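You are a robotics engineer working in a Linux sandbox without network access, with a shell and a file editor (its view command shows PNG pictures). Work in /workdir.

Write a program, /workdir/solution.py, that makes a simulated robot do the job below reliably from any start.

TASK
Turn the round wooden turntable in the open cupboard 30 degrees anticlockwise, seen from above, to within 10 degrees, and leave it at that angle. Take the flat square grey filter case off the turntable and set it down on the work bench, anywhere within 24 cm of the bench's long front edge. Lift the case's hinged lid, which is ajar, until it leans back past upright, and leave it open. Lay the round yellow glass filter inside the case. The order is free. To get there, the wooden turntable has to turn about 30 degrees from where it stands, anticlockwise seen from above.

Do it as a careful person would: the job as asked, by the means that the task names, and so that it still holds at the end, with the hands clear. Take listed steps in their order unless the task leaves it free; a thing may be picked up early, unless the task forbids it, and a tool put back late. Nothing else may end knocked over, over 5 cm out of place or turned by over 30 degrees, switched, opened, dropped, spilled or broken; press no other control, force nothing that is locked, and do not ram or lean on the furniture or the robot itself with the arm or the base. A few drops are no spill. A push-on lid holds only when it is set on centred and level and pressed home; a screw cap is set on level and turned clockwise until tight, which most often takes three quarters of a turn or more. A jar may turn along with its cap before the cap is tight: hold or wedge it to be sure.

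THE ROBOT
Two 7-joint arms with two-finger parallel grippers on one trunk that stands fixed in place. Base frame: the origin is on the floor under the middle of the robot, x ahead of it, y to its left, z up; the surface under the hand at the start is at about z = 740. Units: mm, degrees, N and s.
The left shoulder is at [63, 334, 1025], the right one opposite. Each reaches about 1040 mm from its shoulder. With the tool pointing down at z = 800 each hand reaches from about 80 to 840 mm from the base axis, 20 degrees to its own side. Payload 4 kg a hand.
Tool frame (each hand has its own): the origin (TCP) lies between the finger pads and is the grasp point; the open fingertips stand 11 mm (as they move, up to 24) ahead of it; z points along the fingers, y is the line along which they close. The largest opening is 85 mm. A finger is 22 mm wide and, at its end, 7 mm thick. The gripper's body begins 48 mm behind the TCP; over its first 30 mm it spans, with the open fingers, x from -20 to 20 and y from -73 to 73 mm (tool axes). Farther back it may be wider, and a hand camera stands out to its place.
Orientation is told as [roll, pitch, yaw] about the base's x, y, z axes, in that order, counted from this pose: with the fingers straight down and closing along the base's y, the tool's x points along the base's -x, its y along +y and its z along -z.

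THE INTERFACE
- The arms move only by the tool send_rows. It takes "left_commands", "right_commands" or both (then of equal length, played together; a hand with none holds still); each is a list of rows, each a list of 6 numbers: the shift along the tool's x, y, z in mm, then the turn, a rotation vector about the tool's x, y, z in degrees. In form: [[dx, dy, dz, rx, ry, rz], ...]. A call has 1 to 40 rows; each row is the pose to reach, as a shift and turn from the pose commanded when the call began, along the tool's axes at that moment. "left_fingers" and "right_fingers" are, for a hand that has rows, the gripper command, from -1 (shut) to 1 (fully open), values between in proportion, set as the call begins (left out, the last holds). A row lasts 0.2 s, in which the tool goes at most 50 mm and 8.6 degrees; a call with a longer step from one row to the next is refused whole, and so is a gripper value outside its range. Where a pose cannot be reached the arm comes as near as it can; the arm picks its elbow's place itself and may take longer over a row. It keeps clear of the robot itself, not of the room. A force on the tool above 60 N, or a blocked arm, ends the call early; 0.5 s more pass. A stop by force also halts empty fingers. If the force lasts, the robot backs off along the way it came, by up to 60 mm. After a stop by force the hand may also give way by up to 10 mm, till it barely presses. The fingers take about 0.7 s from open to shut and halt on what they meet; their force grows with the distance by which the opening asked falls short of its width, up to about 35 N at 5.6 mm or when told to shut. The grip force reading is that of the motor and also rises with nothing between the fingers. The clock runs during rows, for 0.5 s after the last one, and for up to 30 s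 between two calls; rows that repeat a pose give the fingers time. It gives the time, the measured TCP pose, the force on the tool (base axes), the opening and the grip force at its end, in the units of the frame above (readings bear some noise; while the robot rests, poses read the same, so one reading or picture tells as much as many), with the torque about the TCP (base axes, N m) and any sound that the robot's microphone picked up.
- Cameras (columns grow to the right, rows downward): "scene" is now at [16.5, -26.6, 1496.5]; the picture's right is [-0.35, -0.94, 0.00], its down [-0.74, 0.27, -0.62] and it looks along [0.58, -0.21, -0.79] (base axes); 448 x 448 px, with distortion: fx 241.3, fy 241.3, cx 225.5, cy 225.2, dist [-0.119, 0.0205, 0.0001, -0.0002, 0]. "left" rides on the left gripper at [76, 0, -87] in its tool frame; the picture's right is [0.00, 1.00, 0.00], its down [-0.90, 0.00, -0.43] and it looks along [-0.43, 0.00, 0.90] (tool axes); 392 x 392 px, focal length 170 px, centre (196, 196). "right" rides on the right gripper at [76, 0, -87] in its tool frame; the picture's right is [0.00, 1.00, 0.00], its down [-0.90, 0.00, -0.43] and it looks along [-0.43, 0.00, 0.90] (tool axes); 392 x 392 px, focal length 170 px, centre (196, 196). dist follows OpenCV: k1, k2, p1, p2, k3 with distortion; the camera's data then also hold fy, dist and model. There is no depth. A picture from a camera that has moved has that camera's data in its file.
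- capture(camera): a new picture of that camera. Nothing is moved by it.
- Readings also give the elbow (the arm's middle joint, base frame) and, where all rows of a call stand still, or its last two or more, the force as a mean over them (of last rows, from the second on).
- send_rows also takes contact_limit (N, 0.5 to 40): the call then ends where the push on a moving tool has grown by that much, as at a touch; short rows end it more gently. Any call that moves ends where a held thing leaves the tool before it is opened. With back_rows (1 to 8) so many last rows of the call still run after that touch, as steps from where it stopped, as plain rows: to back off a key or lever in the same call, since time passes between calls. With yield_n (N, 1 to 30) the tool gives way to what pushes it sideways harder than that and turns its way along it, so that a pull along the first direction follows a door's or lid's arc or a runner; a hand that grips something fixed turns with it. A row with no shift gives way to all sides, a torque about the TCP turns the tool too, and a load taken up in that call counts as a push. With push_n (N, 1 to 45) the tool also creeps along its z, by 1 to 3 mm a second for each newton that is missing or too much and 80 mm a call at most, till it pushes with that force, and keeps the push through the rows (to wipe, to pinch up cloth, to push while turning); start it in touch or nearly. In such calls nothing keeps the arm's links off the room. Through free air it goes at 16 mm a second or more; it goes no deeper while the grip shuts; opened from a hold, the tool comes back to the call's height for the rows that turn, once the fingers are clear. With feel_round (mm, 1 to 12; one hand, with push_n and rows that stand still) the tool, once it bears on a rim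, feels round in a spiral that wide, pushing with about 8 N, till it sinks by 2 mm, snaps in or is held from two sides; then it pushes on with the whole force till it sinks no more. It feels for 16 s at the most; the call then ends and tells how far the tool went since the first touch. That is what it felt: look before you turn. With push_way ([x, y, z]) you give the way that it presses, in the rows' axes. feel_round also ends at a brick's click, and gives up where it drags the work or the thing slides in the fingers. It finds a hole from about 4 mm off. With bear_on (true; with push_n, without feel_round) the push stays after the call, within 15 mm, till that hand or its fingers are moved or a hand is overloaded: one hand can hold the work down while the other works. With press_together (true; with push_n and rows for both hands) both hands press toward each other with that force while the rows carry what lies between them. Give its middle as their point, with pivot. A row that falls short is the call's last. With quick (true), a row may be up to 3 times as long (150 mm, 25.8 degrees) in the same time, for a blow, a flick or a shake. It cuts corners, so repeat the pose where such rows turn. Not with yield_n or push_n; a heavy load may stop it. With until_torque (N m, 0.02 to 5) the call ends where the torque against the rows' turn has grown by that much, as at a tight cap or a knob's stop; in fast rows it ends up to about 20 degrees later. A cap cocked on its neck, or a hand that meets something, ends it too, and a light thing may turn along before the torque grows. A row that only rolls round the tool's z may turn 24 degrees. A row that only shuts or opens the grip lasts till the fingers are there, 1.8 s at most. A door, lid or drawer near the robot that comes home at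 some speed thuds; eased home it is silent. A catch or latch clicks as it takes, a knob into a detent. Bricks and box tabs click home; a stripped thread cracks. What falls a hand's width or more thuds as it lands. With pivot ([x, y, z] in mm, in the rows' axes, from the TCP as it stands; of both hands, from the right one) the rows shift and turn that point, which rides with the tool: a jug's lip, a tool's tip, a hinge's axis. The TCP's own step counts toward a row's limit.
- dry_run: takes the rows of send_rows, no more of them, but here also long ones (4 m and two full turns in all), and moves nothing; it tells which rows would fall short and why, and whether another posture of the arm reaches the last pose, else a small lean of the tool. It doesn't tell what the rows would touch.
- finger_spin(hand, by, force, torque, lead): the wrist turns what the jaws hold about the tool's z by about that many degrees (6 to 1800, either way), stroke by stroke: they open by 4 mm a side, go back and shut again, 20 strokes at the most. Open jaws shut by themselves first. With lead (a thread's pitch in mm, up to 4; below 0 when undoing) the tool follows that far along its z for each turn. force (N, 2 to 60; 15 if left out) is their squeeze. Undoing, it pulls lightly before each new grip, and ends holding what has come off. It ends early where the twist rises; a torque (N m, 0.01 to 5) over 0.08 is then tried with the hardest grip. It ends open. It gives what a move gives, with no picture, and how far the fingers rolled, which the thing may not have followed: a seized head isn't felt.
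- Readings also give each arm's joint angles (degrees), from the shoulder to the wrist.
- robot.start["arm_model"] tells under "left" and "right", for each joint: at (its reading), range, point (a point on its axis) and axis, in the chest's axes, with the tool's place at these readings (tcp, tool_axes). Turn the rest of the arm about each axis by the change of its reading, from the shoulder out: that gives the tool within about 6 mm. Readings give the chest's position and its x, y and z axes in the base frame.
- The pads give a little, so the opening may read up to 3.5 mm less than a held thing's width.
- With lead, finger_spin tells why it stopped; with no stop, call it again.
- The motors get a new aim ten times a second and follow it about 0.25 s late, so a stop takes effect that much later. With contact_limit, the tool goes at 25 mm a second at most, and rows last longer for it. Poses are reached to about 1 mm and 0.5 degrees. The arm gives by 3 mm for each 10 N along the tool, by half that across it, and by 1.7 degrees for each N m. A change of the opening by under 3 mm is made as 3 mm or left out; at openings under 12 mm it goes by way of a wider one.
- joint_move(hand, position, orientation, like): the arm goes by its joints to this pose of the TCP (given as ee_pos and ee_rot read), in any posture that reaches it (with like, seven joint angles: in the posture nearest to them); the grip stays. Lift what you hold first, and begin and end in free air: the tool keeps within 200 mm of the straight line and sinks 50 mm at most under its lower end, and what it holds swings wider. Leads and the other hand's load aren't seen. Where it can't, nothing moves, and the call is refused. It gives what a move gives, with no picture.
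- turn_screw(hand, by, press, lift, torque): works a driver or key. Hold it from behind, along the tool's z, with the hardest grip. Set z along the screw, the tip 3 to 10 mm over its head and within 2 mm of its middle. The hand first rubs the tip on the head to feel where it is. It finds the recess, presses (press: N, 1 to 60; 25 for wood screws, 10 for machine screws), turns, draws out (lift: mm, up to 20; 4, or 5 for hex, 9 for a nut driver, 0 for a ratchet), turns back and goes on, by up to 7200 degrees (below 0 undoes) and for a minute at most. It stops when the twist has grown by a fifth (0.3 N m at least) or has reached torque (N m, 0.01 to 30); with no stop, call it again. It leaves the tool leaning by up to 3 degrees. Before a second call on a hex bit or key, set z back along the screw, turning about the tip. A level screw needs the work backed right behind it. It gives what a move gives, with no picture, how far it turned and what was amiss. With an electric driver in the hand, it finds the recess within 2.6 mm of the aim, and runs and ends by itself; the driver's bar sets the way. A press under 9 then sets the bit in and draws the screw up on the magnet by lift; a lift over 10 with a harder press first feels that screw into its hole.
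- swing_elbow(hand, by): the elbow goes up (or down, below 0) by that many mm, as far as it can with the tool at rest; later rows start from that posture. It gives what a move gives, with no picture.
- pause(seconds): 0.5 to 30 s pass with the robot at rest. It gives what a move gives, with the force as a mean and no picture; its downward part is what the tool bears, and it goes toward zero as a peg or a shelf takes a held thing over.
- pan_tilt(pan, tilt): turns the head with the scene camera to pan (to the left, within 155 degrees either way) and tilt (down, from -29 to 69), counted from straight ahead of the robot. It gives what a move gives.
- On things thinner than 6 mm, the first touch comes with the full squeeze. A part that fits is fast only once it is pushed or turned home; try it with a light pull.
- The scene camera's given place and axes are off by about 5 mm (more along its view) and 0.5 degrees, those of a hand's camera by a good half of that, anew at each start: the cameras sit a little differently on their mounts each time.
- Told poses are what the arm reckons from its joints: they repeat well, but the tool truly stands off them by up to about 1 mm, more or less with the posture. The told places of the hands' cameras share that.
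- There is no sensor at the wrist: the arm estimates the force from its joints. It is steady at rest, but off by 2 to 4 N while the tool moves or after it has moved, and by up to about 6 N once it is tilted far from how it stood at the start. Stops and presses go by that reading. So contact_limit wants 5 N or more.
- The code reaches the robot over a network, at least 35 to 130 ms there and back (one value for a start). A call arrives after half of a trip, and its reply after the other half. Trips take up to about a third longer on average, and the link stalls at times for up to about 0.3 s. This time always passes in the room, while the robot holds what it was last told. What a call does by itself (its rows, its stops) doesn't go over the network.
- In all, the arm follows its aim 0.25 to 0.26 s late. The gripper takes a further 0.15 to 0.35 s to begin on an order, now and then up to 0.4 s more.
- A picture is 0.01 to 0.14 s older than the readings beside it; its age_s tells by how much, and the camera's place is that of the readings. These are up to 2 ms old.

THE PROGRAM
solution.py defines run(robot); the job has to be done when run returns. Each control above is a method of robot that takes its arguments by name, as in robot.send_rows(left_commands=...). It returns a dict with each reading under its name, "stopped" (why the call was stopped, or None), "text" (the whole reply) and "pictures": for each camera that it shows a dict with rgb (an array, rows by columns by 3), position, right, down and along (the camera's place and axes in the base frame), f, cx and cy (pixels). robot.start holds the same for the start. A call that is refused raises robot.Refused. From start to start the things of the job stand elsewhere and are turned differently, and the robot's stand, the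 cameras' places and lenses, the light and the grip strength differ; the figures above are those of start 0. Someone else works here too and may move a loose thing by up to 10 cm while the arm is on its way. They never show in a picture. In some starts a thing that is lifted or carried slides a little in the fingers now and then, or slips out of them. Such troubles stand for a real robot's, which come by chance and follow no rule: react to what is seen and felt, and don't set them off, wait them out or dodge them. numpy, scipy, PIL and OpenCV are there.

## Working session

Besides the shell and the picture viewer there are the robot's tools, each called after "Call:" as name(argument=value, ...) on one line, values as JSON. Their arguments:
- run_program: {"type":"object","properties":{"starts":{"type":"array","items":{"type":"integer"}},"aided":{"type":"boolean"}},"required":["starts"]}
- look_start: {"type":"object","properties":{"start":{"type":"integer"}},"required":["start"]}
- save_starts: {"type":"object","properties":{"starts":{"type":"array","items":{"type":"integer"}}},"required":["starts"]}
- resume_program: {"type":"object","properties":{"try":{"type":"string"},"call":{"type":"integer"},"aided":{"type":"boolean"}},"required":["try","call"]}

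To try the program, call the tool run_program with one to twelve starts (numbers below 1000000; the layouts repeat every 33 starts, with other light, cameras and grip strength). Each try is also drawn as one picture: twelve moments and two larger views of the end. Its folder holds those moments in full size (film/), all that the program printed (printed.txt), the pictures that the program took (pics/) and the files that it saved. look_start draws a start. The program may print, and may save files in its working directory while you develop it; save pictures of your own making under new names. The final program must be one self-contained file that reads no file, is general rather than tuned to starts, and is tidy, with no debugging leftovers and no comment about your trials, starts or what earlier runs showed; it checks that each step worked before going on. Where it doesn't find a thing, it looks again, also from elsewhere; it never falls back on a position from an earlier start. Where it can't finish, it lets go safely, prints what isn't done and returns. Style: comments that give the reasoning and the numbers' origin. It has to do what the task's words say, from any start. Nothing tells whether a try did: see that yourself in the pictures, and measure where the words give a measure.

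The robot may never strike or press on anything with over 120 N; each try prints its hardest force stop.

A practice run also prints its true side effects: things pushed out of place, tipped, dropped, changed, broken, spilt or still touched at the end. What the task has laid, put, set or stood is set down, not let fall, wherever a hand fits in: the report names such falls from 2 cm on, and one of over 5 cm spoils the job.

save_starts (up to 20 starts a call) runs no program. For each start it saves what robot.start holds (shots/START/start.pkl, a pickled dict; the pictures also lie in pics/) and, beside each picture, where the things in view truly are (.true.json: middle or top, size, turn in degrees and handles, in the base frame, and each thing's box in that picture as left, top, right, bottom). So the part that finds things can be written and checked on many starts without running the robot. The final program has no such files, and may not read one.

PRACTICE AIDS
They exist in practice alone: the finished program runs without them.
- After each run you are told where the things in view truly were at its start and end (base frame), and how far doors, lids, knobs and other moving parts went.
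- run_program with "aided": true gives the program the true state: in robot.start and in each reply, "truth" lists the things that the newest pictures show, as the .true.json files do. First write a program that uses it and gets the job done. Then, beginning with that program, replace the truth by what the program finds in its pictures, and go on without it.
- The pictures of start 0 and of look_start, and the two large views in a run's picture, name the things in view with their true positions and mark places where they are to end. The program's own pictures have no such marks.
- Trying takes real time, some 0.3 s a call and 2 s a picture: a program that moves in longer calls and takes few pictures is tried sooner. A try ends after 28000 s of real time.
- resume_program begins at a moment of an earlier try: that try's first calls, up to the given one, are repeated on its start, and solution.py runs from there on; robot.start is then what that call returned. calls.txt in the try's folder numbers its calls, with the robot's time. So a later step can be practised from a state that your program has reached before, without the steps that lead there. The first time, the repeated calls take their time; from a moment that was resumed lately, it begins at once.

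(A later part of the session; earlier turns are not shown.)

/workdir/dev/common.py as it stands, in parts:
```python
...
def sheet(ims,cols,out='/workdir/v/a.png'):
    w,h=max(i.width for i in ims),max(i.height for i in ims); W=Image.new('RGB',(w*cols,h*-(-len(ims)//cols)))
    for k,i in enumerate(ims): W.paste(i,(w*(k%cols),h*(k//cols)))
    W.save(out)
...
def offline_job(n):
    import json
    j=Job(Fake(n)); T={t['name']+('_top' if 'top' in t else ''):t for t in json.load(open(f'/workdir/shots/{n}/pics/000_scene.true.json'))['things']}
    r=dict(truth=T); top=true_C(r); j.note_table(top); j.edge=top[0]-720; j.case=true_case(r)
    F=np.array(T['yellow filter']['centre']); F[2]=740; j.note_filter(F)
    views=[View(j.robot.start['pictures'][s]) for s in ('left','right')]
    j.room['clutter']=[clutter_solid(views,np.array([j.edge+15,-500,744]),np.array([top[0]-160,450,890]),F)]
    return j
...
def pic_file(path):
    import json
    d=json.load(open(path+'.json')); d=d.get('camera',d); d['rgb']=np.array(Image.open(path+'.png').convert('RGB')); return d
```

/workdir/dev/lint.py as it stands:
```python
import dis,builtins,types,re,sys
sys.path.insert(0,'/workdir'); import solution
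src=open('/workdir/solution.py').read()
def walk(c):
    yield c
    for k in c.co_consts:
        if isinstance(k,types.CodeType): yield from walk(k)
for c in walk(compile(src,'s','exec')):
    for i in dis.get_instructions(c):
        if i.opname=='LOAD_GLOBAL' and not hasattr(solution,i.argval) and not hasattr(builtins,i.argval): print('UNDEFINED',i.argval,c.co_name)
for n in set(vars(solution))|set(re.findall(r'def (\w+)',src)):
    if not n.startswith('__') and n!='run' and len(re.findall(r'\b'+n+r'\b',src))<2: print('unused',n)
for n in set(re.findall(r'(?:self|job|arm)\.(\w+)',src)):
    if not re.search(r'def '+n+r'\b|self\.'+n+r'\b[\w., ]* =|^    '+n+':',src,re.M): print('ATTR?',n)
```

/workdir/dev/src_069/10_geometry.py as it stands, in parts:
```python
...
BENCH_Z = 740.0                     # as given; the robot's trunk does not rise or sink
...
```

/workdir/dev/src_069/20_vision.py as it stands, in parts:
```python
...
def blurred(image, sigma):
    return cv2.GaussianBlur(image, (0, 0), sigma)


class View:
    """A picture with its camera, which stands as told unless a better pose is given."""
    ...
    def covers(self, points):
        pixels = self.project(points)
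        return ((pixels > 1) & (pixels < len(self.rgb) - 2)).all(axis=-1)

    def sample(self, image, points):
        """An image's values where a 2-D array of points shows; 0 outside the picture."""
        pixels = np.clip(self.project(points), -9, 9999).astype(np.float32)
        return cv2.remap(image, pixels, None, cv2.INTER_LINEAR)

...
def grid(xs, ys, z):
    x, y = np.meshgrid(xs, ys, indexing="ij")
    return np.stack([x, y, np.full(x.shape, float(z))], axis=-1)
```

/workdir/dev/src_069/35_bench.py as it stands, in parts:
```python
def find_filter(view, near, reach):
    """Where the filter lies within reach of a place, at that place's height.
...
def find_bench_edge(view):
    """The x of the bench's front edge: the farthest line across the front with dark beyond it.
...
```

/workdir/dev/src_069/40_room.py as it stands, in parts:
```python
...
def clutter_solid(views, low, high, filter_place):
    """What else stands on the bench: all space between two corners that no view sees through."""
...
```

```bash
cd /workdir && cat dev/src/35_bench.py && cat dev/src/40_room.py
```

```text
def find_filter(view, near, reach):
    """Where the filter lies within reach of a place, at that place's height.

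    Also gives the match, up to 1, with a yellow disc that has nothing yellow round it.
    """
    cell = max(1.0, reach / 150)
    steps, span = np.arange(-reach - 40, reach + 40, cell), np.arange(-(38 // cell), 38 // cell + 1) * cell
    places = near + grid(steps, steps, 0)
    _, green, blue = np.moveaxis(blurred(view.rgb, 0.8), -1, 0)
    yellow = (green - blue) / (green + blue + 10)       # bench 0.1 to 0.2, glass over 0.5
    yellow = view.sample(np.clip((yellow - 0.25) / 0.15, 0, 1), places)
    radius = norm(grid(span, span, 0))
    glass, round_it = radius < GLASS_RADIUS, (radius >= GLASS_RADIUS) & (radius < 38)
    match = cv2.filter2D(yellow, -1, glass / glass.sum() - round_it / round_it.sum())
    return places.reshape(-1, 3)[blurred(match, 2).argmax()], float(match.max())


def find_bench_edge(view):
    """The x of the bench's front edge: the farthest line across the front with dark beyond it.

    The floor may be as light as the bench, but the robot's dark base lies behind at least an
    eighth of the edge. So the edge scores over 1, and joints between planks under 0.1.
    """
    xs = np.arange(100.0, 420.0, 2.0)
    places, light = grid(xs, np.arange(-300, 300, 5), BENCH_Z), np.log(view.rgb.mean(axis=2) + 5)
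    drop = view.sample(light, places + 4 * X) - view.sample(light, places - 4 * X)
    line = view.edge_strength(places, Y).mean(axis=1) * np.percentile(drop, 88, axis=1)
    peaks = xs[(line > 0.3) & (line == ndimage.maximum_filter1d(line, 7))]
    return peaks[-1] if len(peaks) else None


def bare_bench(view, places):
    """Which places have the bench's wood behind them; shadows on it keep its hue."""
    front = grid(np.arange(260, 500, 10), np.arange(-500, 500, 10), BENCH_Z)
    front = front[view.covers(front)][None]     # most of this is bare, so it tells the wood's colour
    warm, light = blurred(view.warmth, 0.8), blurred(view.rgb.mean(axis=2), 1.0)
    wood = ((warm > 0.4 * np.median(view.sample(warm, front)))
            & (light > 0.3 * np.median(view.sample(light, front))))
    # Shiny things mirror the wood in streaks; shrinking the wood by 3 pixels wipes those out.
    return view.sample(ndimage.binary_erosion(wood, iterations=3).astype(np.float32), places) > 0.5


# ---------------------------------------------------------------------------------------
# The room, as distances to what the arm must not touch
# ---------------------------------------------------------------------------------------

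def box(pose, low, high):
    """A solid as a function: the distance of points from a box, negative inside."""
    middle, half = (np.add(high, low)) / 2, np.subtract(high, low) / 2

    def distance(points):
        over = np.abs(pose.local(points) - middle) - half
        return norm(np.maximum(over, 0)) + np.minimum(over.max(axis=-1), 0)
    return distance


def drum(top, radius, height):
    def distance(points):
        out = norm(points[..., :2] - top[:2]) - radius
        over = np.abs(points[..., 2] - top[2] + height / 2) - height / 2
        return np.hypot(np.maximum(out, 0), np.maximum(over, 0)) + np.minimum(np.maximum(out, over), 0)
    return distance


def rod(a, b, radius):
    def distance(points):
        along = np.clip((points - a) @ (b - a) / ((b - a) @ (b - a)), 0, 1)
        return norm(points - a - along[..., None] * (b - a)) - radius
    return distance


def cupboard_solids(frame):
    """The cupboard round the middle of the turntable's top, x pointing into it.

    Its sizes were read off pictures and rounded outward.
    """
    door = frame @ upright([-125, -155, 0], 218)
    return [box(frame, (-140, 175, -243), (300, 700, 250)),     # the shut left half
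            box(frame, (-140, -210, -243), (300, -145, 250)),   # right side
            box(frame, (-150, -220, 205), (300, 700, 250)),     # top
            box(frame, (-80, -220, 250), (300, 700, 500)),      # what stands on it
            box(frame, (-95, -210, -243), (300, 700, -33)),     # shelf and what is under it
            box(frame, (-140, -210, -243), (300, 700, -190)),   # sill
            box(frame, (-185, 225, -170), (-140, 255, -20)),    # handle of the shut door
            box(door, (0, -15, -243), (370, 60, 225)),          # the open door
            box(door, (250, -25, -243), (380, 60, 235)),        # 10 mm more where the wrist swings past it
            box(door, (270, -35, 165), (345, 0, 210))]          # its latch's tongue


def case_solids(case):
    return [box(case.pose, (-TRAY_HALF, -TRAY_HALF, 0), (TRAY_HALF, TRAY_HALF, TRAY_HIGH)),
            box(case.lid_pose, (0, -TRAY_HALF, -2), (LID_LONG + 8, TRAY_HALF, 2))]


def clutter_solid(views, low, high, filter_place):
    """What else stands on the bench: all space between two corners that no view sees through."""
    cell = 8.0
    cells = np.stack(np.meshgrid(*map(np.arange, low, high, [cell] * 3), indexing="ij"), axis=-1)
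    free = np.any([bare_bench(view, cells.reshape(len(cells), -1, 3)) for view in views], axis=0)
    free = free.reshape(cells.shape[:3]) | (norm((cells - filter_place)[..., :2]) < FILTER_RADIUS + 12)
    # Nothing floats, though a lens overhangs its foot by up to two cells.
    free |= ndimage.minimum_filter(np.logical_or.accumulate(free, axis=2), size=(5, 5, 1))
    field = ndimage.distance_transform_edt(free, sampling=cell)

    def distance(points):
        within = np.clip(points, low, high)
        index = np.moveaxis((within - low) / cell, -1, 0)
        return np.hypot(ndimage.map_coordinates(field, index, order=1, mode="nearest"),
                        norm(points - within)) - cell / 2
    return distance


class Room(dict):
    """Lists of solids by name."""

    def distance(self, points, names=None):
        nearest = np.full(points.shape[:-1], 1e3)
        for name in self if names is None else names:
            for solid in self.get(name, ()):
                nearest = np.minimum(nearest, solid(points))
        return nearest

    @contextmanager
    def without(self, name):
        """For plans in which that thing will be elsewhere or in the hand."""
        solids = self.pop(name)
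        try:
            yield
        finally:
            self[name] = solids
```

```bash
cd /workdir && cat dev/common.py && cat dev/build.sh && ls runs/069_start328 runs/069_start328/pics && cat runs/069_start328/printed.txt
```

```text
import time,pickle,glob,sys,os
for _f in sorted(glob.glob('/workdir/dev/src/[0-9]*.py')): exec(compile(open(_f).read(),_f,'exec'))
from PIL import Image,ImageDraw
np.set_printoptions(precision=2,suppress=True,linewidth=200)
def records(pat='0*',tags=None):
    for f in sorted(glob.glob(f'/workdir/runs/{pat}/data.pkl')):
        for r in pickle.load(open(f,'rb')):
            r['run']=f.split('/')[-2]
            if tags is None or r['tag'] in tags: yield r
def true_case(r):
    K=r['truth']; return Case(upright(np.array(K['grey filter case_top']['top'])-3*UP,K['grey filter case']['yaw']-90),K['grey filter case lid']['now'])
def true_C(r): return np.array(r['truth']['wooden turntable']['centre'])+10*UP
def crop(view,pts,size=600,pad=15,marks=None,text='',gain=1.0):
    px=view.project(pts); lo=px.min(0)-pad; hi=px.max(0)+pad; c=(lo+hi)/2; h=(hi-lo).max()/2; s=size/(2*h)
    M=np.array([[s,0,size/2-s*c[0]],[0,s,size/2-s*c[1]]])
    im=Image.fromarray(np.clip(gain*cv2.warpAffine(view.rgb,M,(size,size),flags=cv2.INTER_CUBIC),0,255).astype(np.uint8)); d=ImageDraw.Draw(im)
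    if marks is not None:
        for u,v in view.project(marks)*s+M[:,2]: d.ellipse([u-1,v-1,u+1,v+1],fill=(0,255,0))
    d.text((3,3),text,fill=(0,255,255)); return im
def sheet(ims,cols,out='/workdir/v/a.png'):
    w,h=max(i.width for i in ims),max(i.height for i in ims); W=Image.new('RGB',(w*cols,h*-(-len(ims)//cols)))
    for k,i in enumerate(ims): W.paste(i,(w*(k%cols),h*(k//cols)))
    W.save(out)
_M={}
def view_of(r):
    if r['cam']!='right': return View(r['pic'])
    if r['run'] not in _M:
        d='/workdir/runs/'+r['run']+'/mount.pkl'
        if not os.path.exists(d):
            c=next(records(r['run'],['calib'])); m=camera_mount(View(c['pic']),Pose(c['p'],c['R']))[0]; pickle.dump((m.p,m.R),open(d,'wb'))
        _M[r['run']]=Pose(*pickle.load(open(d,'rb')))
    return View(r['pic'],Pose(r['p'],r['R'])@_M[r['run']])
_old_view_of=view_of
def view_of(r):
    if r['cam']=='right' and 'mount' in r: return View(r['pic'],r['mount'] and Pose(r['p'],r['R'])@Pose(*r['mount']))
    return _old_view_of(r)
class Fake:
    def __init__(s,n): s.start=pickle.load(open(f'/workdir/shots/{n}/start.pkl','rb'))
def offline_job(n):
    import json
    j=Job(Fake(n)); T={t['name']+('_top' if 'top' in t else ''):t for t in json.load(open(f'/workdir/shots/{n}/pics/000_scene.true.json'))['things']}
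    r=dict(truth=T); top=true_C(r); j.note_table(top); j.edge=top[0]-720; j.case=true_case(r)
    F=np.array(T['yellow filter']['centre']); F[2]=740; j.note_filter(F)
    views=[View(j.robot.start['pictures'][s]) for s in ('left','right')]
    j.room['clutter']=[clutter_solid(views,np.array([j.edge+15,-500,744]),np.array([top[0]-160,450,890]),F)]
    return j
def explain(j,plan,touching=(),load=NO_LOAD):
    kin=j.arm.kinematics; q=plan.posture[None]
    for pose in [plan.way[0]]+subdivided(plan.way,40,15):
        q,miss,ag=kin.toward(q,pose,5); balls=np.r_[HAND_BALLS]
        d={n:j.room.distance(pose.place(balls[:,:3]),[n])-balls[:,3] for n in j.room}; n=min(d,key=lambda n:d[n].min())
        print(pose.p.round(),q[0].round(),'ag',ag.round(3),'clear',j.arm.clearance(q,plan.gap,touching,load).round(),n,d[n].argmin(),d[n].min().round())
def pic_file(path):
    import json
    d=json.load(open(path+'.json')); d=d.get('camera',d); d['rgb']=np.array(Image.open(path+'.png').convert('RGB')); return d
#!/bin/bash
cd /workdir; cat dev/src/[0-9]*.py > solution.py; [ "$1" = dbg ] && cat dev/src/x_dbg.py >> solution.py; python dev/lint.py && wc -l solution.py
runs/069_start328:
calls.txt
film
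film.png
pics
printed.txt
solution.py

runs/069_start328/pics:
000_left.json
000_left.png
000_right.json
000_right.png
000_scene.json
000_scene.png
004_right.json
004_right.png
006_scene.json
006_scene.png
013_right.json
013_right.png
031_right.json
031_right.png
032_right.json
032_right.png
034_right.json
034_right.png
036_right.json
036_right.png
038_right.json
038_right.png
040_right.json
040_right.png
042_right.json
042_right.png
044_right.json
044_right.png
046_right.json
046_right.png
048_right.json
048_right.png
050_right.json
050_right.png
setting the case on the bench: there is no free place for the case
setting the case on the bench: there is no free place for the case
setting the case on the bench: there is no free place for the case
setting the case on the bench: there is no free place for the case
setting the case on the bench: there is no free place for the case
setting the case on the bench: there is no free place for the case
setting the case on the bench: there is no free place for the case
setting the case on the bench: there is no free place for the case
setting the case on the bench: there is no free place for the case
setting the case on the bench: there is no free place for the case
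Not done: setting the case on the bench, opening the lid, laying the filter in the case
```

```bash
cd /workdir && sed -n 1,330p dev/src/70_job.py
```

```text
# ---------------------------------------------------------------------------------------
# The job
# ---------------------------------------------------------------------------------------

# Least scores that count as "found", each about midway between true and false fits.
PADS_FIT, TABLE_FIT, GRAIN_FIT, FILTER_FIT = 1.0, 0.7, 8.0, 0.5
CASE_FIT, CASE_SEARCH_FIT = 0.52, 0.62      # a wide search turns up better false fits
EDGE_ON_FIT = 0.4                           # seen along its lid, the case is half behind the fingers
ATTEMPTS = 10                               # one slip can cost three: the slip, a push, a new grip
OBSTACLES = ["clutter", "filter", "cupboard"]       # for the case on the bench


class Job:
    """The steps of the task, and what has been seen so far.

    Each step begins and ends with a look, so that it can simply be run again after Trouble.
    """

    def __init__(self, robot):
        self.robot = robot
        self.room = Room(bench=[lambda points: points[..., 2] - BENCH_Z],
                         robot=[drum(np.array([0, 0, 1600]), 70, 900),          # the head's post
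                                drum(np.array([60, -330, 1080]), 70, 400)])     # the right shoulder
        self.arm, self.idle_arm = Arm(robot, "right", self.room), Arm(robot, "left", self.room)
        self.mount = self.edge = self.top = self.case = self.filter = None
        self.first_grain, self.turned = None, 0.0
        self.fallen = False     # the case slipped, and has not been set down since

    # ----- looking

    def note_table(self, top):
        self.top = top
        self.room.update(turntable=[drum(top, TABLE_RADIUS, 33)], cupboard=cupboard_solids(upright(top, 0)))

    def note_case(self, case):
        # A lid that is down may seem lower still, which would send the fingers into the bench.
        self.case = replace(case, lid=max(case.lid, LID_DOWN))
        self.room["case"] = case_solids(self.case)

    def note_filter(self, place):
        self.filter = place
        self.room["filter"] = [drum(place + FILTER_THICK * UP, FILTER_RADIUS, FILTER_THICK)]

    @property
    def case_in_cupboard(self):
        return self.case is None or self.case.pose.p[2] > BENCH_Z + TABLE_OVER_BENCH / 2

    def hand_view(self):
        return View(self.robot.capture(camera="right")["pictures"]["right"], self.arm.pose @ self.mount)

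    def head_views(self):
        for pan, tilt in ((-10, 50), (-35, 45), (20, 55)):      # bench and cupboard; then right and left
            self.robot.pan_tilt(pan=pan, tilt=tilt)
            yield View(self.robot.capture(camera="scene")["pictures"]["scene"])

    def view_from(self, ways):
        """Go to the first of some viewpoints that the arm can take, and look."""
        plan = self.arm.plan(ways, FULL_GAP, enough=25)
        if not (plan and norm(plan.way[0].p - self.arm.pose.p) < 8):
            self.arm.travel(plan)
        return self.hand_view()

    def bench_places(self):
        """Places that, with 180 mm round each, cover the bench in the right arm's reach."""
        return list(grid(self.edge + np.array([130, 380]), [-300, -50, 200], BENCH_Z).reshape(-1, 3))

    def survey(self):
        """Swing both arms out of the head's view and take stock of the room."""
        start = self.robot.start
        views = [View(start["pictures"][side]) for side in ("left", "right")]
        mounts = [camera_mount(views[1], Arm(self.robot, "right", self.room).pose)]
        for arm, azimuth in ((self.idle_arm, 50), (self.arm, -15)):
            shoulder = arm.kinematics.points[0]
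            arm.follow(arc(arm.pose, UP, shoulder, azimuth - azimuth_of(arm.pose.p - shoulder)))
        self.room["idle arm"] = self.idle_arm.solids()
        views.append(View(self.robot.capture(camera="right")["pictures"]["right"]))
        self.mount, fit = max(mounts + [camera_mount(views[2], self.arm.pose)], key=itemgetter(1))
        if fit < PADS_FIT:
            raise Trouble("the hand's camera does not show the finger pads")
        edges = [edge for edge in map(find_bench_edge, views) if edge]
        if not edges:
            raise Trouble("the bench's edge is not to be seen")
        self.edge = np.median(edges)
        for view in self.head_views():
            top, fit = find_turntable(view)
            if fit > TABLE_FIT:
                break
        else:
            raise Trouble("the turntable is not to be seen")
        self.note_table(top)
        middle = np.array([self.edge + 200, 0, BENCH_Z])
        place, fit = max((find_filter(view, middle, 350) for view in views), key=itemgetter(1))
        if fit > FILTER_FIT:
            self.note_filter(place)
        # From the edge to the cupboard, and half again as high as the tallest lens.
        self.room["clutter"] = [clutter_solid(views, np.array([self.edge + 15, -650, BENCH_Z + 4]),
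                                              np.array([top[0] - 160, 450, BENCH_Z + 150]), place)]

    def look_at_table(self, for_case):
        """See where the turntable stands and how far it has turned; True if the case is on it."""
        measured = False
        # From just outside the cupboard, with all of the turntable in the picture above the fingers.
        for offset, azimuth, dip in (([-250, 20, 90], 0, 30), ([-240, -40, 130], 15, 42)):
            view = self.view_from([[pointing(self.top + offset, azimuth, dip)]])
            top, fit = fit_turntable(view, self.top, 20)
            if fit < TABLE_FIT:
                continue
            self.note_table(top)
            found = for_case and self.spot_case(view, top, TABLE_RADIUS - 10)
            grain, fit = grain_direction(view, top, self.case if found else None)
            if fit < GRAIN_FIT:
                continue
            if self.first_grain is None:
                self.first_grain = grain
            # The grain repeats every half turn; the hand's own strokes tell which half it is.
            self.turned += wrap(grain - self.first_grain - self.turned, 180)
            measured = True
            if found or not for_case:
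                return found
        if not measured:
            raise Trouble("the turntable's rim and grain cannot be made out")
        return False

    def spot_case(self, view, middle, radius, may_stand=False):
        """Search a view for the case, lying round about a place; True if it is there."""
        steps = np.arange(-radius, radius, 6.0)
        places = (middle + grid(steps, steps, 0)).reshape(-1, 3)
        sight = self.room.distance(np.linspace(places, view.pose.p, 12), ["cupboard"])
        # Its middle cannot lie at the very edge of the bench or in a wall, nor show through one.
        places = places[(norm(places - middle) < radius) & (sight.min(axis=0) > 0)
                        & (np.minimum(places[:, 0] - self.edge, sight[0]) > TRAY_HALF / 2)]
        if not len(places):
            return False
        expected = self.case if self.case and norm(self.case.pose.p - middle) < radius else None
        lid = self.case.lid if self.case else LID_AJAR
        case, fit = search_case(view, places, [level_case(lid)], expected)
        unmoved = expected and norm(case.pose.p - expected.pose.p) < 10
        if fit < (CASE_FIT if unmoved else CASE_SEARCH_FIT) or abs(case.lid - lid) > 15:
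            case, fit = search_case(view, places, LYING, case)
            # The bench's edge looks much like a standing case, which there could not be laid flat anyway.
            inland = places[places[:, 0] > self.edge + 2 * TRAY_HALF]
            if fit < CASE_SEARCH_FIT and may_stand and len(inland):
                case, fit = search_case(view, inland, STANDING)
            if fit < CASE_SEARCH_FIT:
                return False
        self.note_case(case)
        return True

    def look_for_case(self, place, azimuth, close=True):
        place = np.r_[place[:2], BENCH_Z]
        with suppress(NoRoom):
            return self.spot_case(self.view_from(look_ways(place, azimuth, close)), place, 180, self.fallen)
        return False

    def find_case(self):
        """Look for the case where it should be, then where it would have fallen, then all over."""
        if self.case_in_cupboard and self.look_at_table(for_case=True):
            return
        looks = [(place, 0, False) for place in self.bench_places()]
        if self.case:
            ground = np.minimum(self.case.pose.p, [self.top[0] - TABLE_RADIUS - TRAY_HALF, np.inf, np.inf])
            looks.sort(key=lambda look: norm(look[0] - ground))
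            looks[:0] = [(ground, self.case.facing + 180, not self.fallen),
                         (ground, self.case.facing + 90, self.fallen)]
        for place, azimuth, close in looks:
            if self.look_for_case(place, azimuth, close):
                # From afar it shows small, and far out only in part. On edge it has to be seen twice.
                sure = close and norm(self.case.pose.p[:2] - place[:2]) < 70 and not self.case.on_edge
                if sure or self.look_for_case(self.case.pose.p, self.case.facing + 180) or not self.case.on_edge:
                    return
        if self.case_in_cupboard or not self.look_at_table(for_case=True):
            raise Trouble("the case is nowhere to be seen")

    def confirm_case(self, within, least_fit=CASE_FIT):
        """A closer look on the way in; gives the case if it still is where it was."""
        case, fit = fit_case(self.hand_view(), self.case)
        if fit < least_fit or norm(case.pose.p - self.case.pose.p) > within:
            raise Trouble("the case is no longer where it was")
        return case

    def find_filter(self):
        """Look for the filter from the head, and failing that with the hand, place by place."""
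        def views():
            yield from self.head_views()
            for place in ([] if self.filter is None else [self.filter]) + self.bench_places():
                with suppress(NoRoom):
                    yield self.view_from(look_ways(place, 0))

        if not any(self.spot_filter(view, np.array([self.edge + 150, -50, BENCH_Z]), 400) for view in views()):
            raise Trouble("the yellow filter is nowhere to be seen")

    def spot_filter(self, view, near, reach):
        """Search a view for the filter round about a place; True if it is there."""
        place, _ = find_filter(view, np.r_[near[:2], BENCH_Z + ON_FLOOR], reach)
        # Where it shows tells how high it lies, and with that height its place comes out exactly.
        place, fit = find_filter(view, np.r_[place[:2], BENCH_Z + self.case.seat(place)], 20)
        if fit > FILTER_FIT:
            self.note_filter(place)
        return fit > FILTER_FIT

    # ----- the turntable

    def turn_table(self, goal):
        """Turn the turntable stroke by stroke until it stands `goal` degrees from where it began."""
        arm = self.arm
        for _ in range(8):
            rest = goal - self.turned
            if abs(rest) < TURN_SLACK:
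                return
            angle = rest / np.ceil(abs(rest) / 36)      # more would bring the wrist to the doors
            ways = (way for way in rim_ways(self.top, angle)
                    if self.room.distance(way[1].backed(-12).p, ["case"]) > PAD_HALF + 18)
            plan = arm.plan(ways, RIM_GAP, ["turntable", "case"])
            arm.travel(plan)
            try:
                arm.follow([plan.way[1]], step=5, contact_limit=10)
                arm.grip(0)
                arm.expect_grip(TABLE_THICK, "the turntable's rim")
                arm.follow(arc(arm.pose, UP, self.top, angle))
                self.turned += angle
            finally:
                arm.withdraw(RIM_GAP, APPROACH)
            self.look_at_table(for_case=self.case_in_cupboard)
        raise Trouble(f"the turntable stands at {self.turned:.0f} degrees")

    def set_table(self):
        self.look_at_table(for_case=self.case_in_cupboard)
        self.turn_table(TURN_GOAL)

    # ----- the case

    def case_in_strip(self):
        depth = self.case.pose.p[0] - self.edge
        reach = self.case.half_depth + 8        # the edge is known to 8 mm
        astray = self.case_in_cupboard or self.case.upturned or self.case.on_edge
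        return not astray and reach < depth < STRIP_DEPTH - reach

    def plan_taking(self, case):
        # Out of the cupboard: straight back, until the case is well clear of the turntable.
        way_out = (self.top[0] - 250 - case.pose.p[0]) * X if self.case_in_cupboard else 15 * UP
        return self.arm.plan(case_ways(case, way_out), WALL_GAP, ["turntable", "bench"])

    def handy_angle(self):
        """The turntable's angle at which the hand gets at the case: if it can be, the final one."""
        offset, options = self.case.pose.p - self.top, []
        for angle in [TURN_GOAL, self.turned, *sorted(range(-150, 180, 15), key=abs)]:
            pose = self.case.pose.turned((angle - self.turned) * UP, self.top)
            # A case that overhangs the rim stays at the open front, away from the cupboard's walls.
            if norm(offset) > TABLE_RADIUS - 50 and pose.p[0] > self.case.pose.p[0] + 10:
                continue
            plan = self.plan_taking(replace(self.case, pose=pose))
            options.append((plan.spare if plan else 0, angle))
            if plan and plan.spare >= 12:
                break
        return max(options, key=itemgetter(0))[1]

    def can_reach_into(self, case, spare):
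        plan = self.arm.plan(tray_ways(case), TRAY_GAP, ["bench", "filter"], enough=spare)
        return plan is not None and plan.spare >= spare

    def workable(self, case, spare):
        """Whether the arm can reach into a case that stands so, and open it, with room to spare."""
        if case.lid < LID_ENOUGH:
            plan = self.plan_opening(case)
            if plan is None or plan.spare < spare:
                return False
        return self.can_reach_into(case, spare)

    def case_stands_well(self):
        with self.room.without("case"):
            return self.case_in_strip() and self.case.lid > LID_LEAST and self.workable(self.case, 0)

    def goals(self, can_bring=lambda goal: True):
        """Free places in the front strip, with facings, at which the rest of the job can be done."""
        case = replace(self.case, lid=max(self.case.lid, LID_AJAR))
        if self.case_in_strip() and self.workable(case, 0):
            yield case
        # Sideways on, the lid is opened most easily; facing left, it is also out of the filter's way.
        facings = sorted(range(-180, 180, 15), key=lambda facing: abs(abs(facing) - 90) + 20 * (facing < 0))
        stands = [replace(case, pose=upright([self.edge, 0, BENCH_Z], facing)) for facing in facings]
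        # The arm is most nimble a little inside its shoulder. Deep in the strip the elbow stays
        # off its stop, so the case's far corner comes 26 mm short of the strip's far side.
        for y in sorted(range(-560, 200, 30), key=lambda y: abs(y + 260)):
            row = [replace(stand, pose=stand.pose.shifted([STRIP_DEPTH - 26 - stand.half_depth, y, 0]))
                   for stand in stands]
            # The open lid reaches 96 mm out from the case's middle.
            if self.room.distance(row[0].pose.p[None], OBSTACLES) > 105 and self.can_reach_into(row[0], 8):
                yield from (goal for goal in row if can_bring(goal) and self.workable(goal, 4))

    def plan_carrying(self, taking, grasp, load):
        """A goal for the case, and a plan that goes on from its taking to there in rows alone."""
        def can_set_down(goal):
            down = goal.pose @ grasp
            plan = self.arm.plan([[down, down.backed(APPROACH)]], WALL_GAP, ["bench"], load)
            return plan and plan.spare > 10

        for goal in itertools.islice(self.goals(can_set_down), 20):
            carries = carry_ways(taking[-1] @ grasp.inverse(), goal.pose, grasp)
            plan = self.arm.plan((taking + carry for carry in carries), WALL_GAP, ["turntable", "bench"], load, 10)
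            if plan:
                return goal, plan
        raise Trouble("there is no free place for the case")

    def free_tracks(self, tracks):
        """Those tracks of the case over the bench on which it keeps clear, or gets clear soonest."""
        rim, found = oblong(-TRAY_HALF, TRAY_HALF, TRAY_HALF, TRAY_HIGH / 2, 10)[:, 0], []
        for track in tracks:
            points = np.array([pose.place(rim) for pose in [track[0], *subdivided(track, 12, 10)]])
            # How far its outline reaches into a margin of 10 mm round other things, pose by pose.
            crowding = np.maximum(10 - self.room.distance(points, OBSTACLES), 0).sum(axis=1)
            if np.diff(crowding).max() < 1 and crowding[-1] == 0:
                found.append((track, crowding.sum()))
        least = min((crowding for _, crowding in found), default=0)
        return [track for track, crowding in found if crowding <= 1.25 * least + 1]

    def plan_dragging(self, case):
        """A goal for a case on the bench, and a plan that brings it there by its tab; or no plan."""
        approaches = [way for way in tab_ways(case) if self.arm.plan([way], TAB_GAP, ["bench"])]

        def can_end_there(goal):
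            return abs(round(goal.facing)) == 90 and (not case.upturned or self.plan_rolling(goal))

        for goal in itertools.islice(self.goals(can_end_there), 8 if approaches else 0):
            pairs = itertools.product(self.free_tracks(drag_tracks(case, goal))[:24], approaches)
            plan = self.arm.plan((drag_way(case, *pair) for pair in pairs), TAB_GAP, ["bench"], enough=5)
            if plan:
                return goal, plan
        return None, None

    def plan_rolling(self, goal):
```

```bash
cd /workdir && sed -n 330,720p dev/src/70_job.py; cat runs/069_start328/calls.txt | cut -c1-200 | head -60
```

```text
    def plan_rolling(self, goal):
        return self.arm.plan(rolling_ways(replace(goal, lid=LID_DOWN)), TAB_GAP, ["bench"])

    def straighten_case(self):
        """Put a case that has fallen or been moved to rights by its tab; False if that cannot be had."""
        seen = self.case
        # A shut case looks much the same from behind, and an upturned one from all four sides,
        # so the fingers feel where the tab is.
        for turn in (0, 180, 90, -90)[:4 if seen.upturned else 2 if seen.lid < 2 * LID_DOWN else 1]:
            case = replace(seen, pose=seen.pose.turned(turn * UP, seen.pose.p))
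            with self.room.without("case"):
                goal, plan = self.plan_dragging(case)
            if plan:
                self.arm.travel(plan)
                self.note_case(case)
                self.note_case(self.confirm_case(12))
                approach = [self.case.lid_pose @ case.lid_pose.inverse() @ pose for pose in plan.way[1:4]]
                if self.lead_by_tab(approach + plan.way[4:]):
                    break
        else:
            self.note_case(seen)
            return False
        if case.upturned:       # the wrist can only turn it half way over in one grip
            self.note_case(Case(rolled(goal.pose, goal, -90)[-1], LID_DOWN))
            with self.room.without("case"):
                plan = self.plan_rolling(goal)
            self.arm.travel(plan)
            if not self.lead_by_tab(plan.way):
                raise Trouble("the fingers do not find the tab of the case that they stood up")
        self.note_case(goal)
        return True

    def lead_by_tab(self, way):
        """Pinch the tab and follow the rest of a way with it; False if the fingers find no tab."""
        arm = self.arm
        above, front, pinch, *track, _ = way
        try:
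            arm.follow([above])
            arm.follow([front], step=5, contact_limit=10)
            # A lying case gives way, so 4 mm too far make sure that the pads are at the lid's edge.
            extra = 0 if self.case.on_edge else 4
            arm.feel([pinch.shifted(extra * unit(pinch.p - front.p))], step=3, contact_limit=6)
            if self.case.upturned:
                arm.lower(pinch)
            arm.grip(0)
            if not arm.holds(TAB_WIDE):
                return False
            arm.follow(track, step=15)
            return True
        finally:
            arm.withdraw(TAB_GAP, APPROACH)

    def push(self, ways, gap=0):
        """Push the case or the filter without gripping it; False if there is no way to."""
        if not gap:     # shut fingers have to come down clear of both
            ways = (way for way in ways if self.arm.plan([way[:2]], 0, ["bench"]))
        plan = self.arm.plan(ways, gap, ["bench", "case", "filter"], enough=3)
        if plan:
            self.arm.travel(plan)
            self.arm.feel(plan.way[1:-1], step=5, contact_limit=8)
            self.arm.withdraw(gap, APPROACH)
        return plan is not None

    def lay_case_flat(self):
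        """Lean a case that stands on edge over, and see how it lies then."""
        pose, gap = self.case.pose, fork_gap(self.case)
        if self.push(leaning_ways(self.case, gap), gap):
            facing = azimuth_of(spin(90 * np.cross(pose.R[:, 2], UP)) @ pose.R[:, 0])
            self.note_case(level_case(self.case.lid).put([*pose.backed(TRAY_HALF).p[:2], BENCH_Z], facing))
            self.find_case()
        if self.case.on_edge:
            raise Trouble("the case stands on edge")

    def sweep_case(self):
        """Push a case that the hand cannot get hold of out into the open; False if that cannot be had."""
        pose = self.case.pose
        gain = self.room.distance(pose.p + SLIDES, OBSTACLES) - self.room.distance(pose.p[None], OBSTACLES)
        for _, end in self.free_tracks([pose, pose.shifted(SLIDES[k])] for k in np.argsort(-gain) if gain[k] > 15):
            if self.push(push_ways(pose.p, end.p, TRAY_HALF, TRAY_HIGH / 2)):
                self.note_case(replace(self.case, pose=end))
                return True
        return False

    def fetch_case(self):
        arm = self.arm
        self.find_case()
        if self.case.on_edge:
            self.lay_case_flat()
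        for remedy in (self.straighten_case, self.sweep_case, self.straighten_case):
            if self.case_in_cupboard or self.case_stands_well():
                break
            if remedy():
                self.find_case()
        if self.case.lid < LID_LEAST:
            raise Trouble("the case lies upside down" if self.case.upturned else "the case's lid is down")
        stands_well = self.case_stands_well()
        with self.room.without("case"):
            if stands_well and not (self.fallen and self.plan_taking(self.case)):
                return
            angle = self.handy_angle() if self.case_in_cupboard else self.turned
        self.turn_table(angle)
        with self.room.without("case"):
            taking = self.plan_taking(self.case)
            if taking is None:
                raise NoRoom
            grasp = self.case.pose.inverse() @ taking.way[3]
            load = case_load(self.case, taking.way[3])
            goal, plan = self.plan_carrying(taking.way, grasp, load)
        _, before, _, pinch, lifted, *carry, down, _ = plan.way
        arm.travel(plan)
        try:
            arm.follow([before], step=15)
            self.take_case(grasp)
            self.room.pop("case")
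            arm.follow([arm.pose.shifted(lifted.p - pinch.p)], step=5)
            arm.follow(carry, step=20)
            arm.lower(down)
            arm.expect_grip(WALL, "the tray's wall")
            self.fallen = False
            self.note_case(goal)
        finally:
            if "case" not in self.room:
                self.break_off_carry(grasp, load)
            arm.withdraw(WALL_GAP, APPROACH, ceiling=before.p[2])
        self.find_case()
        if not self.case_in_strip():
            raise Trouble("the case does not stand in the bench's front strip")

    def take_case(self, grasp):
        """Close in with a look before each stretch, and pinch the wall.

        Small shifts are the looks' own error and are followed; after a larger one the way is planned anew.
        """
        arm = self.arm
        for within, back in ((10, CASE_NEAR), (4, 0)):
            self.note_case(self.confirm_case(within))
            arm.follow([(self.case.pose @ grasp).backed(back)], step=5, contact_limit=10)
        self.confirm_case(4)
        arm.grip(0)
        arm.expect_grip(WALL, "the tray's wall")

    def break_off_carry(self, grasp, load):
        """Set the case down if it is still held; either way it is to be looked for under the hand."""
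        self.fallen = not self.arm.holds(WALL)
        if not self.fallen:
            self.put_down((self.arm.pose @ grasp.inverse()).p, load)
        held = self.arm.pose @ grasp.inverse()
        height = self.top[2] if norm((held.p - self.top)[:2]) < TABLE_RADIUS else BENCH_Z
        self.note_case(replace(self.case, pose=upright([*held.p[:2], height], azimuth_of(held.R[:, 0]))))

    def put_down(self, underside, load):
        """Let a load that cannot go where it should down on the nearest free spot of the bench."""
        arm = self.arm
        spots = grid(self.edge + np.arange(80, 500, 40), np.arange(-560, 300, 40), BENCH_Z).reshape(-1, 3)
        spots = spots[self.room.distance(spots, set(self.room) - {"bench"}) > 90]    # the case's corners: 66 mm
        for shift in sorted(spots - underside, key=norm):
            above = arm.pose.shifted(shift * [1, 1, 0])
            if arm.can_follow([above, arm.pose.shifted(shift)], ["bench", "turntable"], load):
                arm.feel([above])
                break
        arm.lower(arm.pose.shifted((BENCH_Z - underside[2]) * UP))

    # ----- the lid

    def plan_opening(self, case):
        # Under an ajar lid the lower knuckle is 5 to 15 mm off the bench, by the hand's skew.
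        return self.arm.plan(lid_ways(case), LID_GAP, ["case"], enough=8)

    def open_lid(self):
        arm = self.arm
        self.fetch_case()
        if self.case.lid > LID_ENOUGH:
            return
        plan, hinge = self.plan_opening(self.case), self.case.lid_pose
        arm.travel(plan)
        self.confirm_case(10, EDGE_ON_FIT)
        try:
            arm.follow([plan.way[1]], step=5, contact_limit=10)
            self.confirm_case(10, EDGE_ON_FIT)
            arm.grip(0)
            arm.expect_grip(WALL, "the lid")
            arm.follow(arc(arm.pose, -hinge.R[:, 1], hinge.p, LID_GOAL - self.case.lid))
            self.note_case(replace(self.case, lid=LID_GOAL))
        finally:
            arm.withdraw(LID_GAP, APPROACH)
        self.find_case()
        if self.case.lid < LID_ENOUGH:
            raise Trouble(f"the lid stands at {self.case.lid:.0f} degrees")

    # ----- the filter

    def spot_filter_at_case(self):
        """With the case in view: whether the filter shows in it, on it or beside it."""
        return self.spot_filter(self.hand_view(), self.case.pose.p, 2 * TRAY_HALF)

    def filter_inside(self):
        return self.filter[2] == BENCH_Z + ON_FLOOR

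    def plan_filter(self, place):
        if self.case.seat(place):
            return None
        return self.arm.plan(filter_ways(place, self.case), FULL_GAP, ["bench", "case", "filter"], FILTER_LOAD, 5)

    def free_filter(self):
        """Push a filter that hangs into the tray in, and any other to where it can be gripped."""
        start = np.r_[self.filter[:2], BENCH_Z]
        high = 4 + (TRAY_HIGH if self.case.seat(start) else 0)      # for the fingertips: half way up its rim
        if np.abs(self.case.pose.local(start)[:2]).max() < TRAY_HALF - WALL:
            return self.push(push_ways(start, self.case.pose.p, FILTER_RADIUS, high))
        slides = sorted(SLIDES, key=lambda slide: -self.room.distance(start + 60 * unit(slide), ["case"]))
        # Slanting fingers may leave it half its radius short, so a push that allows for that goes first.
        for short, slide in itertools.product((FILTER_RADIUS / 2, 0), slides):
            end = start + slide
            room = self.room.distance(np.linspace(start, end, 12), ["case", "clutter"])
            if (room.min() >= min(room[0], FILTER_RADIUS + 5) and end[0] > self.edge + 50
                    and self.plan_filter(end) and self.plan_filter(end - short * unit(slide))
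                    and self.push(push_ways(start, end, FILTER_RADIUS, high))):
                return True
        return False

    def lay_filter(self):
        arm = self.arm
        self.open_lid()
        if not self.spot_filter_at_case():
            self.find_filter()
        if self.filter_inside():
            return
        take = self.reach_filter()
        try:
            self.take_filter(take)
            self.place_filter()
        except Trouble:
            if arm.holds(2 * FILTER_RADIUS):
                self.put_down(arm.pose.p - FILTER_GRIP * UP, FILTER_LOAD)
            raise
        finally:
            arm.withdraw(max(arm.gap, TRAY_GAP), 100)
        self.find_case()
        if not (self.case_in_strip() and self.case.lid > LID_ENOUGH):
            raise Trouble("the case no longer stands open in its place")
        if not (self.spot_filter_at_case() and self.filter_inside()):
            raise Trouble("the filter does not lie on the tray's floor")

    def reach_filter(self):
        """Go over the filter, planning anew until a look from there bears the plan out; gives the grip."""
        for _ in range(4):
            expected, plan = self.filter, self.plan_filter(self.filter)
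            if plan is None and self.free_filter():
                raise Trouble("the filter lay where it could not be gripped, and was pushed")
            self.arm.travel(plan)
            if not self.spot_filter(self.hand_view(), expected, 130):
                raise Trouble("the filter is not under the hand")
            if norm(self.filter - expected) < 5:
                return plan.way[1]
        raise Trouble("the looks do not agree on where the filter lies")

    def take_filter(self, take):
        """Come down with a look after each stretch, and grip the rim."""
        arm = self.arm
        for back in (30, 0):
            arm.follow([take.backed(back)], step=5, contact_limit=10)
            # The open fingers have 11 mm to spare on either side.
            if not self.spot_filter(self.hand_view(), self.filter, 40) or norm((self.filter - take.p)[:2]) > 5:
                raise Trouble("the filter is no longer where it was")
            take = Pose(self.filter + FILTER_GRIP * UP, take.R)
        arm.grip(0)
        arm.expect_grip(2 * FILTER_RADIUS, "the filter")

    def carry_filter(self, heights):
        """Lift the filter and bring it in front of the tray; gives the way on from there."""
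        arm = self.arm
        for track, way in filter_carries(arm.pose, self.case, heights):
            if arm.can_follow(track + way, ["bench", "case", "filter"], FILTER_LOAD):
                arm.follow(track[:1], step=8)
                arm.follow(track[1:], step=20)
                arm.expect_grip(2 * FILTER_RADIUS, "the filter")
                return way
        raise NoRoom

    def place_filter(self):
        """Carry the filter to the case, see where that stands now, and let the filter down into it."""
        arm, heights = self.arm, list(CARRY_HEIGHTS)
        for _ in range(4):
            way, expected = self.carry_filter(heights), self.case.pose.p
            seen = self.spot_case(self.hand_view(), expected, 120)
            if seen and norm(self.case.pose.p - expected) < 10:
                break
            heights.sort(reverse=not seen)      # from higher up more is in view
        else:
            raise Trouble("the case is no longer where it was")
        front, over, down, _ = (pose.shifted(self.case.pose.p - expected) for pose in way)
        arm.follow([front, over], step=20)
        if arm.lower(down) > (TRAY_HIGH - WALL) / 2:
            arm.follow([over])
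            raise Trouble("the filter does not go down to the tray's floor")

    def stand_clear(self):
        above = np.array([self.edge + 130, -250, BENCH_Z + 280])
        turns = sorted(range(-180, 180, 45), key=lambda turn: -heading(turn) @ self.arm.pose.R[:, 0])
        self.arm.travel(self.arm.plan([[pointing(above, turn, 80)] for turn in turns], FULL_GAP, enough=25))


def attempt(robot, name, step):
    for _ in range(ATTEMPTS):
        try:
            step()
            return True
        except (Trouble, robot.Refused) as trouble:
            print(f"{name}: {trouble}")
    return False


def run(robot):
    job = Job(robot)
    # Each step with the one that has to be done before it.
    steps = [("looking round", job.survey, None),
             ("setting the case on the bench", job.fetch_case, job.survey),
             ("turning the turntable", job.set_table, job.survey),
             ("opening the lid", job.open_lid, job.fetch_case),
             ("laying the filter in the case", job.lay_filter, job.open_lid),
             ("standing clear", job.stand_clear, job.survey)]
    done = [None]
    for name, step, before in steps:
        if before in done and attempt(robot, name, step):
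            done.append(step)
    undone = [name for name, step, _ in steps if step not in done]
    print("Not done: " + ", ".join(undone) if undone else
          f"Done: turntable at {job.turned:.0f} degrees, lid at {job.case.lid:.0f} degrees.")
1 6.6 s send_rows
2 10.0 s send_rows
3 10.0 s capture
4 11.5 s pan_tilt
5 11.5 s capture
6 14.6 s joint_move
7 17.3 s joint_move
8 20.0 s joint_move
9 22.5 s joint_move
10 22.5 s capture
11 27.7 s send_rows
12 29.8 s joint_move
13 31.5 s joint_move
14 35.0 s send_rows
15 36.4 s send_rows
16 39.0 s send_rows
17 40.1 s send_rows
18 41.8 s send_rows
19 43.2 s send_rows
20 44.9 s joint_move
21 46.2 s joint_move
22 48.6 s joint_move
23 51.0 s joint_move
24 51.0 s capture
25 65.3 s capture
26 80.3 s capture
27 95.5 s capture
28 111.1 s capture
29 126.2 s capture
30 140.5 s capture
31 153.8 s capture
32 167.4 s capture
33 182.0 s capture
34 196.0 s capture
35 202.4 s joint_move
36 204.7 s joint_move
```

```bash
cd /workdir && cat > dev/m1.py <<'EOF'
exec(open('/workdir/dev/common.py').read())
n=328; D=f'/workdir/runs/069_start{n}/pics/'
j=offline_job(n)
views=[View(j.robot.start['pictures'][s]) for s in ('left','right')]+[View(pic_file(D+'004_right'))]
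print('edges',[find_bench_edge(v) for v in views],'true-ish',j.edge)
edges=[e for e in map(find_bench_edge,views) if e]; edge=np.median(edges)
place,fit=max((find_filter(v,np.array([edge+200,0,740.]),350) for v in views),key=itemgetter(1)); print(place,fit)
cl=clutter_solid(views,np.array([edge+15,-650,744]),np.array([j.top[0]-160,450,890]),place)
for y in sorted(range(-560,200,30)):
    print(y,[int(cl(np.array([[edge+d,y,740.]]))[0]) for d in (60,100,140,168,200)])
ims=[]
for v in views:
    front = grid(np.arange(260, 500, 10), np.arange(-500, 500, 10), BENCH_Z); front=front[v.covers(front)][None]
    warm, light = blurred(v.warmth, 0.8), blurred(v.rgb.mean(axis=2), 1.0)
    mw,ml=np.median(v.sample(warm, front)),np.median(v.sample(light, front)); print(mw,ml)
    wood=ndimage.binary_erosion((warm>0.4*mw)&(light>0.3*ml),iterations=3)
    ims+=[Image.fromarray(v.rgb.astype(np.uint8)),Image.fromarray((wood*255).astype(np.uint8)).convert('RGB')]
sheet(ims[::2]+ims[1::2],3)
EOF
python dev/m1.py
```

```text
edges [np.float64(240.0), np.float64(236.0), np.float64(238.0)] true-ish 240.0
[405.    60.33 740.  ] 0.8534287214279175
-560 [209, 170, 131, 104, 74]
-530 [213, 174, 136, 111, 83]
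-500 [220, 183, 148, 124, 100]
-470 [231, 196, 163, 143, 121]
-440 [245, 213, 183, 164, 144]
-410 [262, 232, 204, 186, 170]
-380 [281, 253, 227, 211, 196]
-350 [302, 275, 251, 237, 223]
-320 [302, 276, 253, 239, 226]
-290 [281, 253, 228, 213, 198]
-260 [261, 232, 205, 188, 172]
-230 [242, 211, 182, 164, 146]
-200 [225, 192, 161, 141, 121]
-170 [211, 175, 142, 121, 98]
-140 [200, 163, 127, 103, 78]
-110 [194, 155, 116, 90, 62]
-80 [191, 152, 113, 86, 56]
-50 [192, 154, 115, 89, 60]
-20 [198, 161, 124, 98, 69]
10 [194, 156, 119, 93, 66]
40 [188, 150, 112, 86, 56]
70 [187, 148, 110, 85, 56]
100 [191, 153, 116, 91, 61]
130 [199, 162, 126, 100, 72]
160 [210, 173, 137, 114, 90]
190 [209, 186, 153, 133, 111]
0.061709143 122.17616
0.14161998 107.04031
0.13672718 121.89029
```

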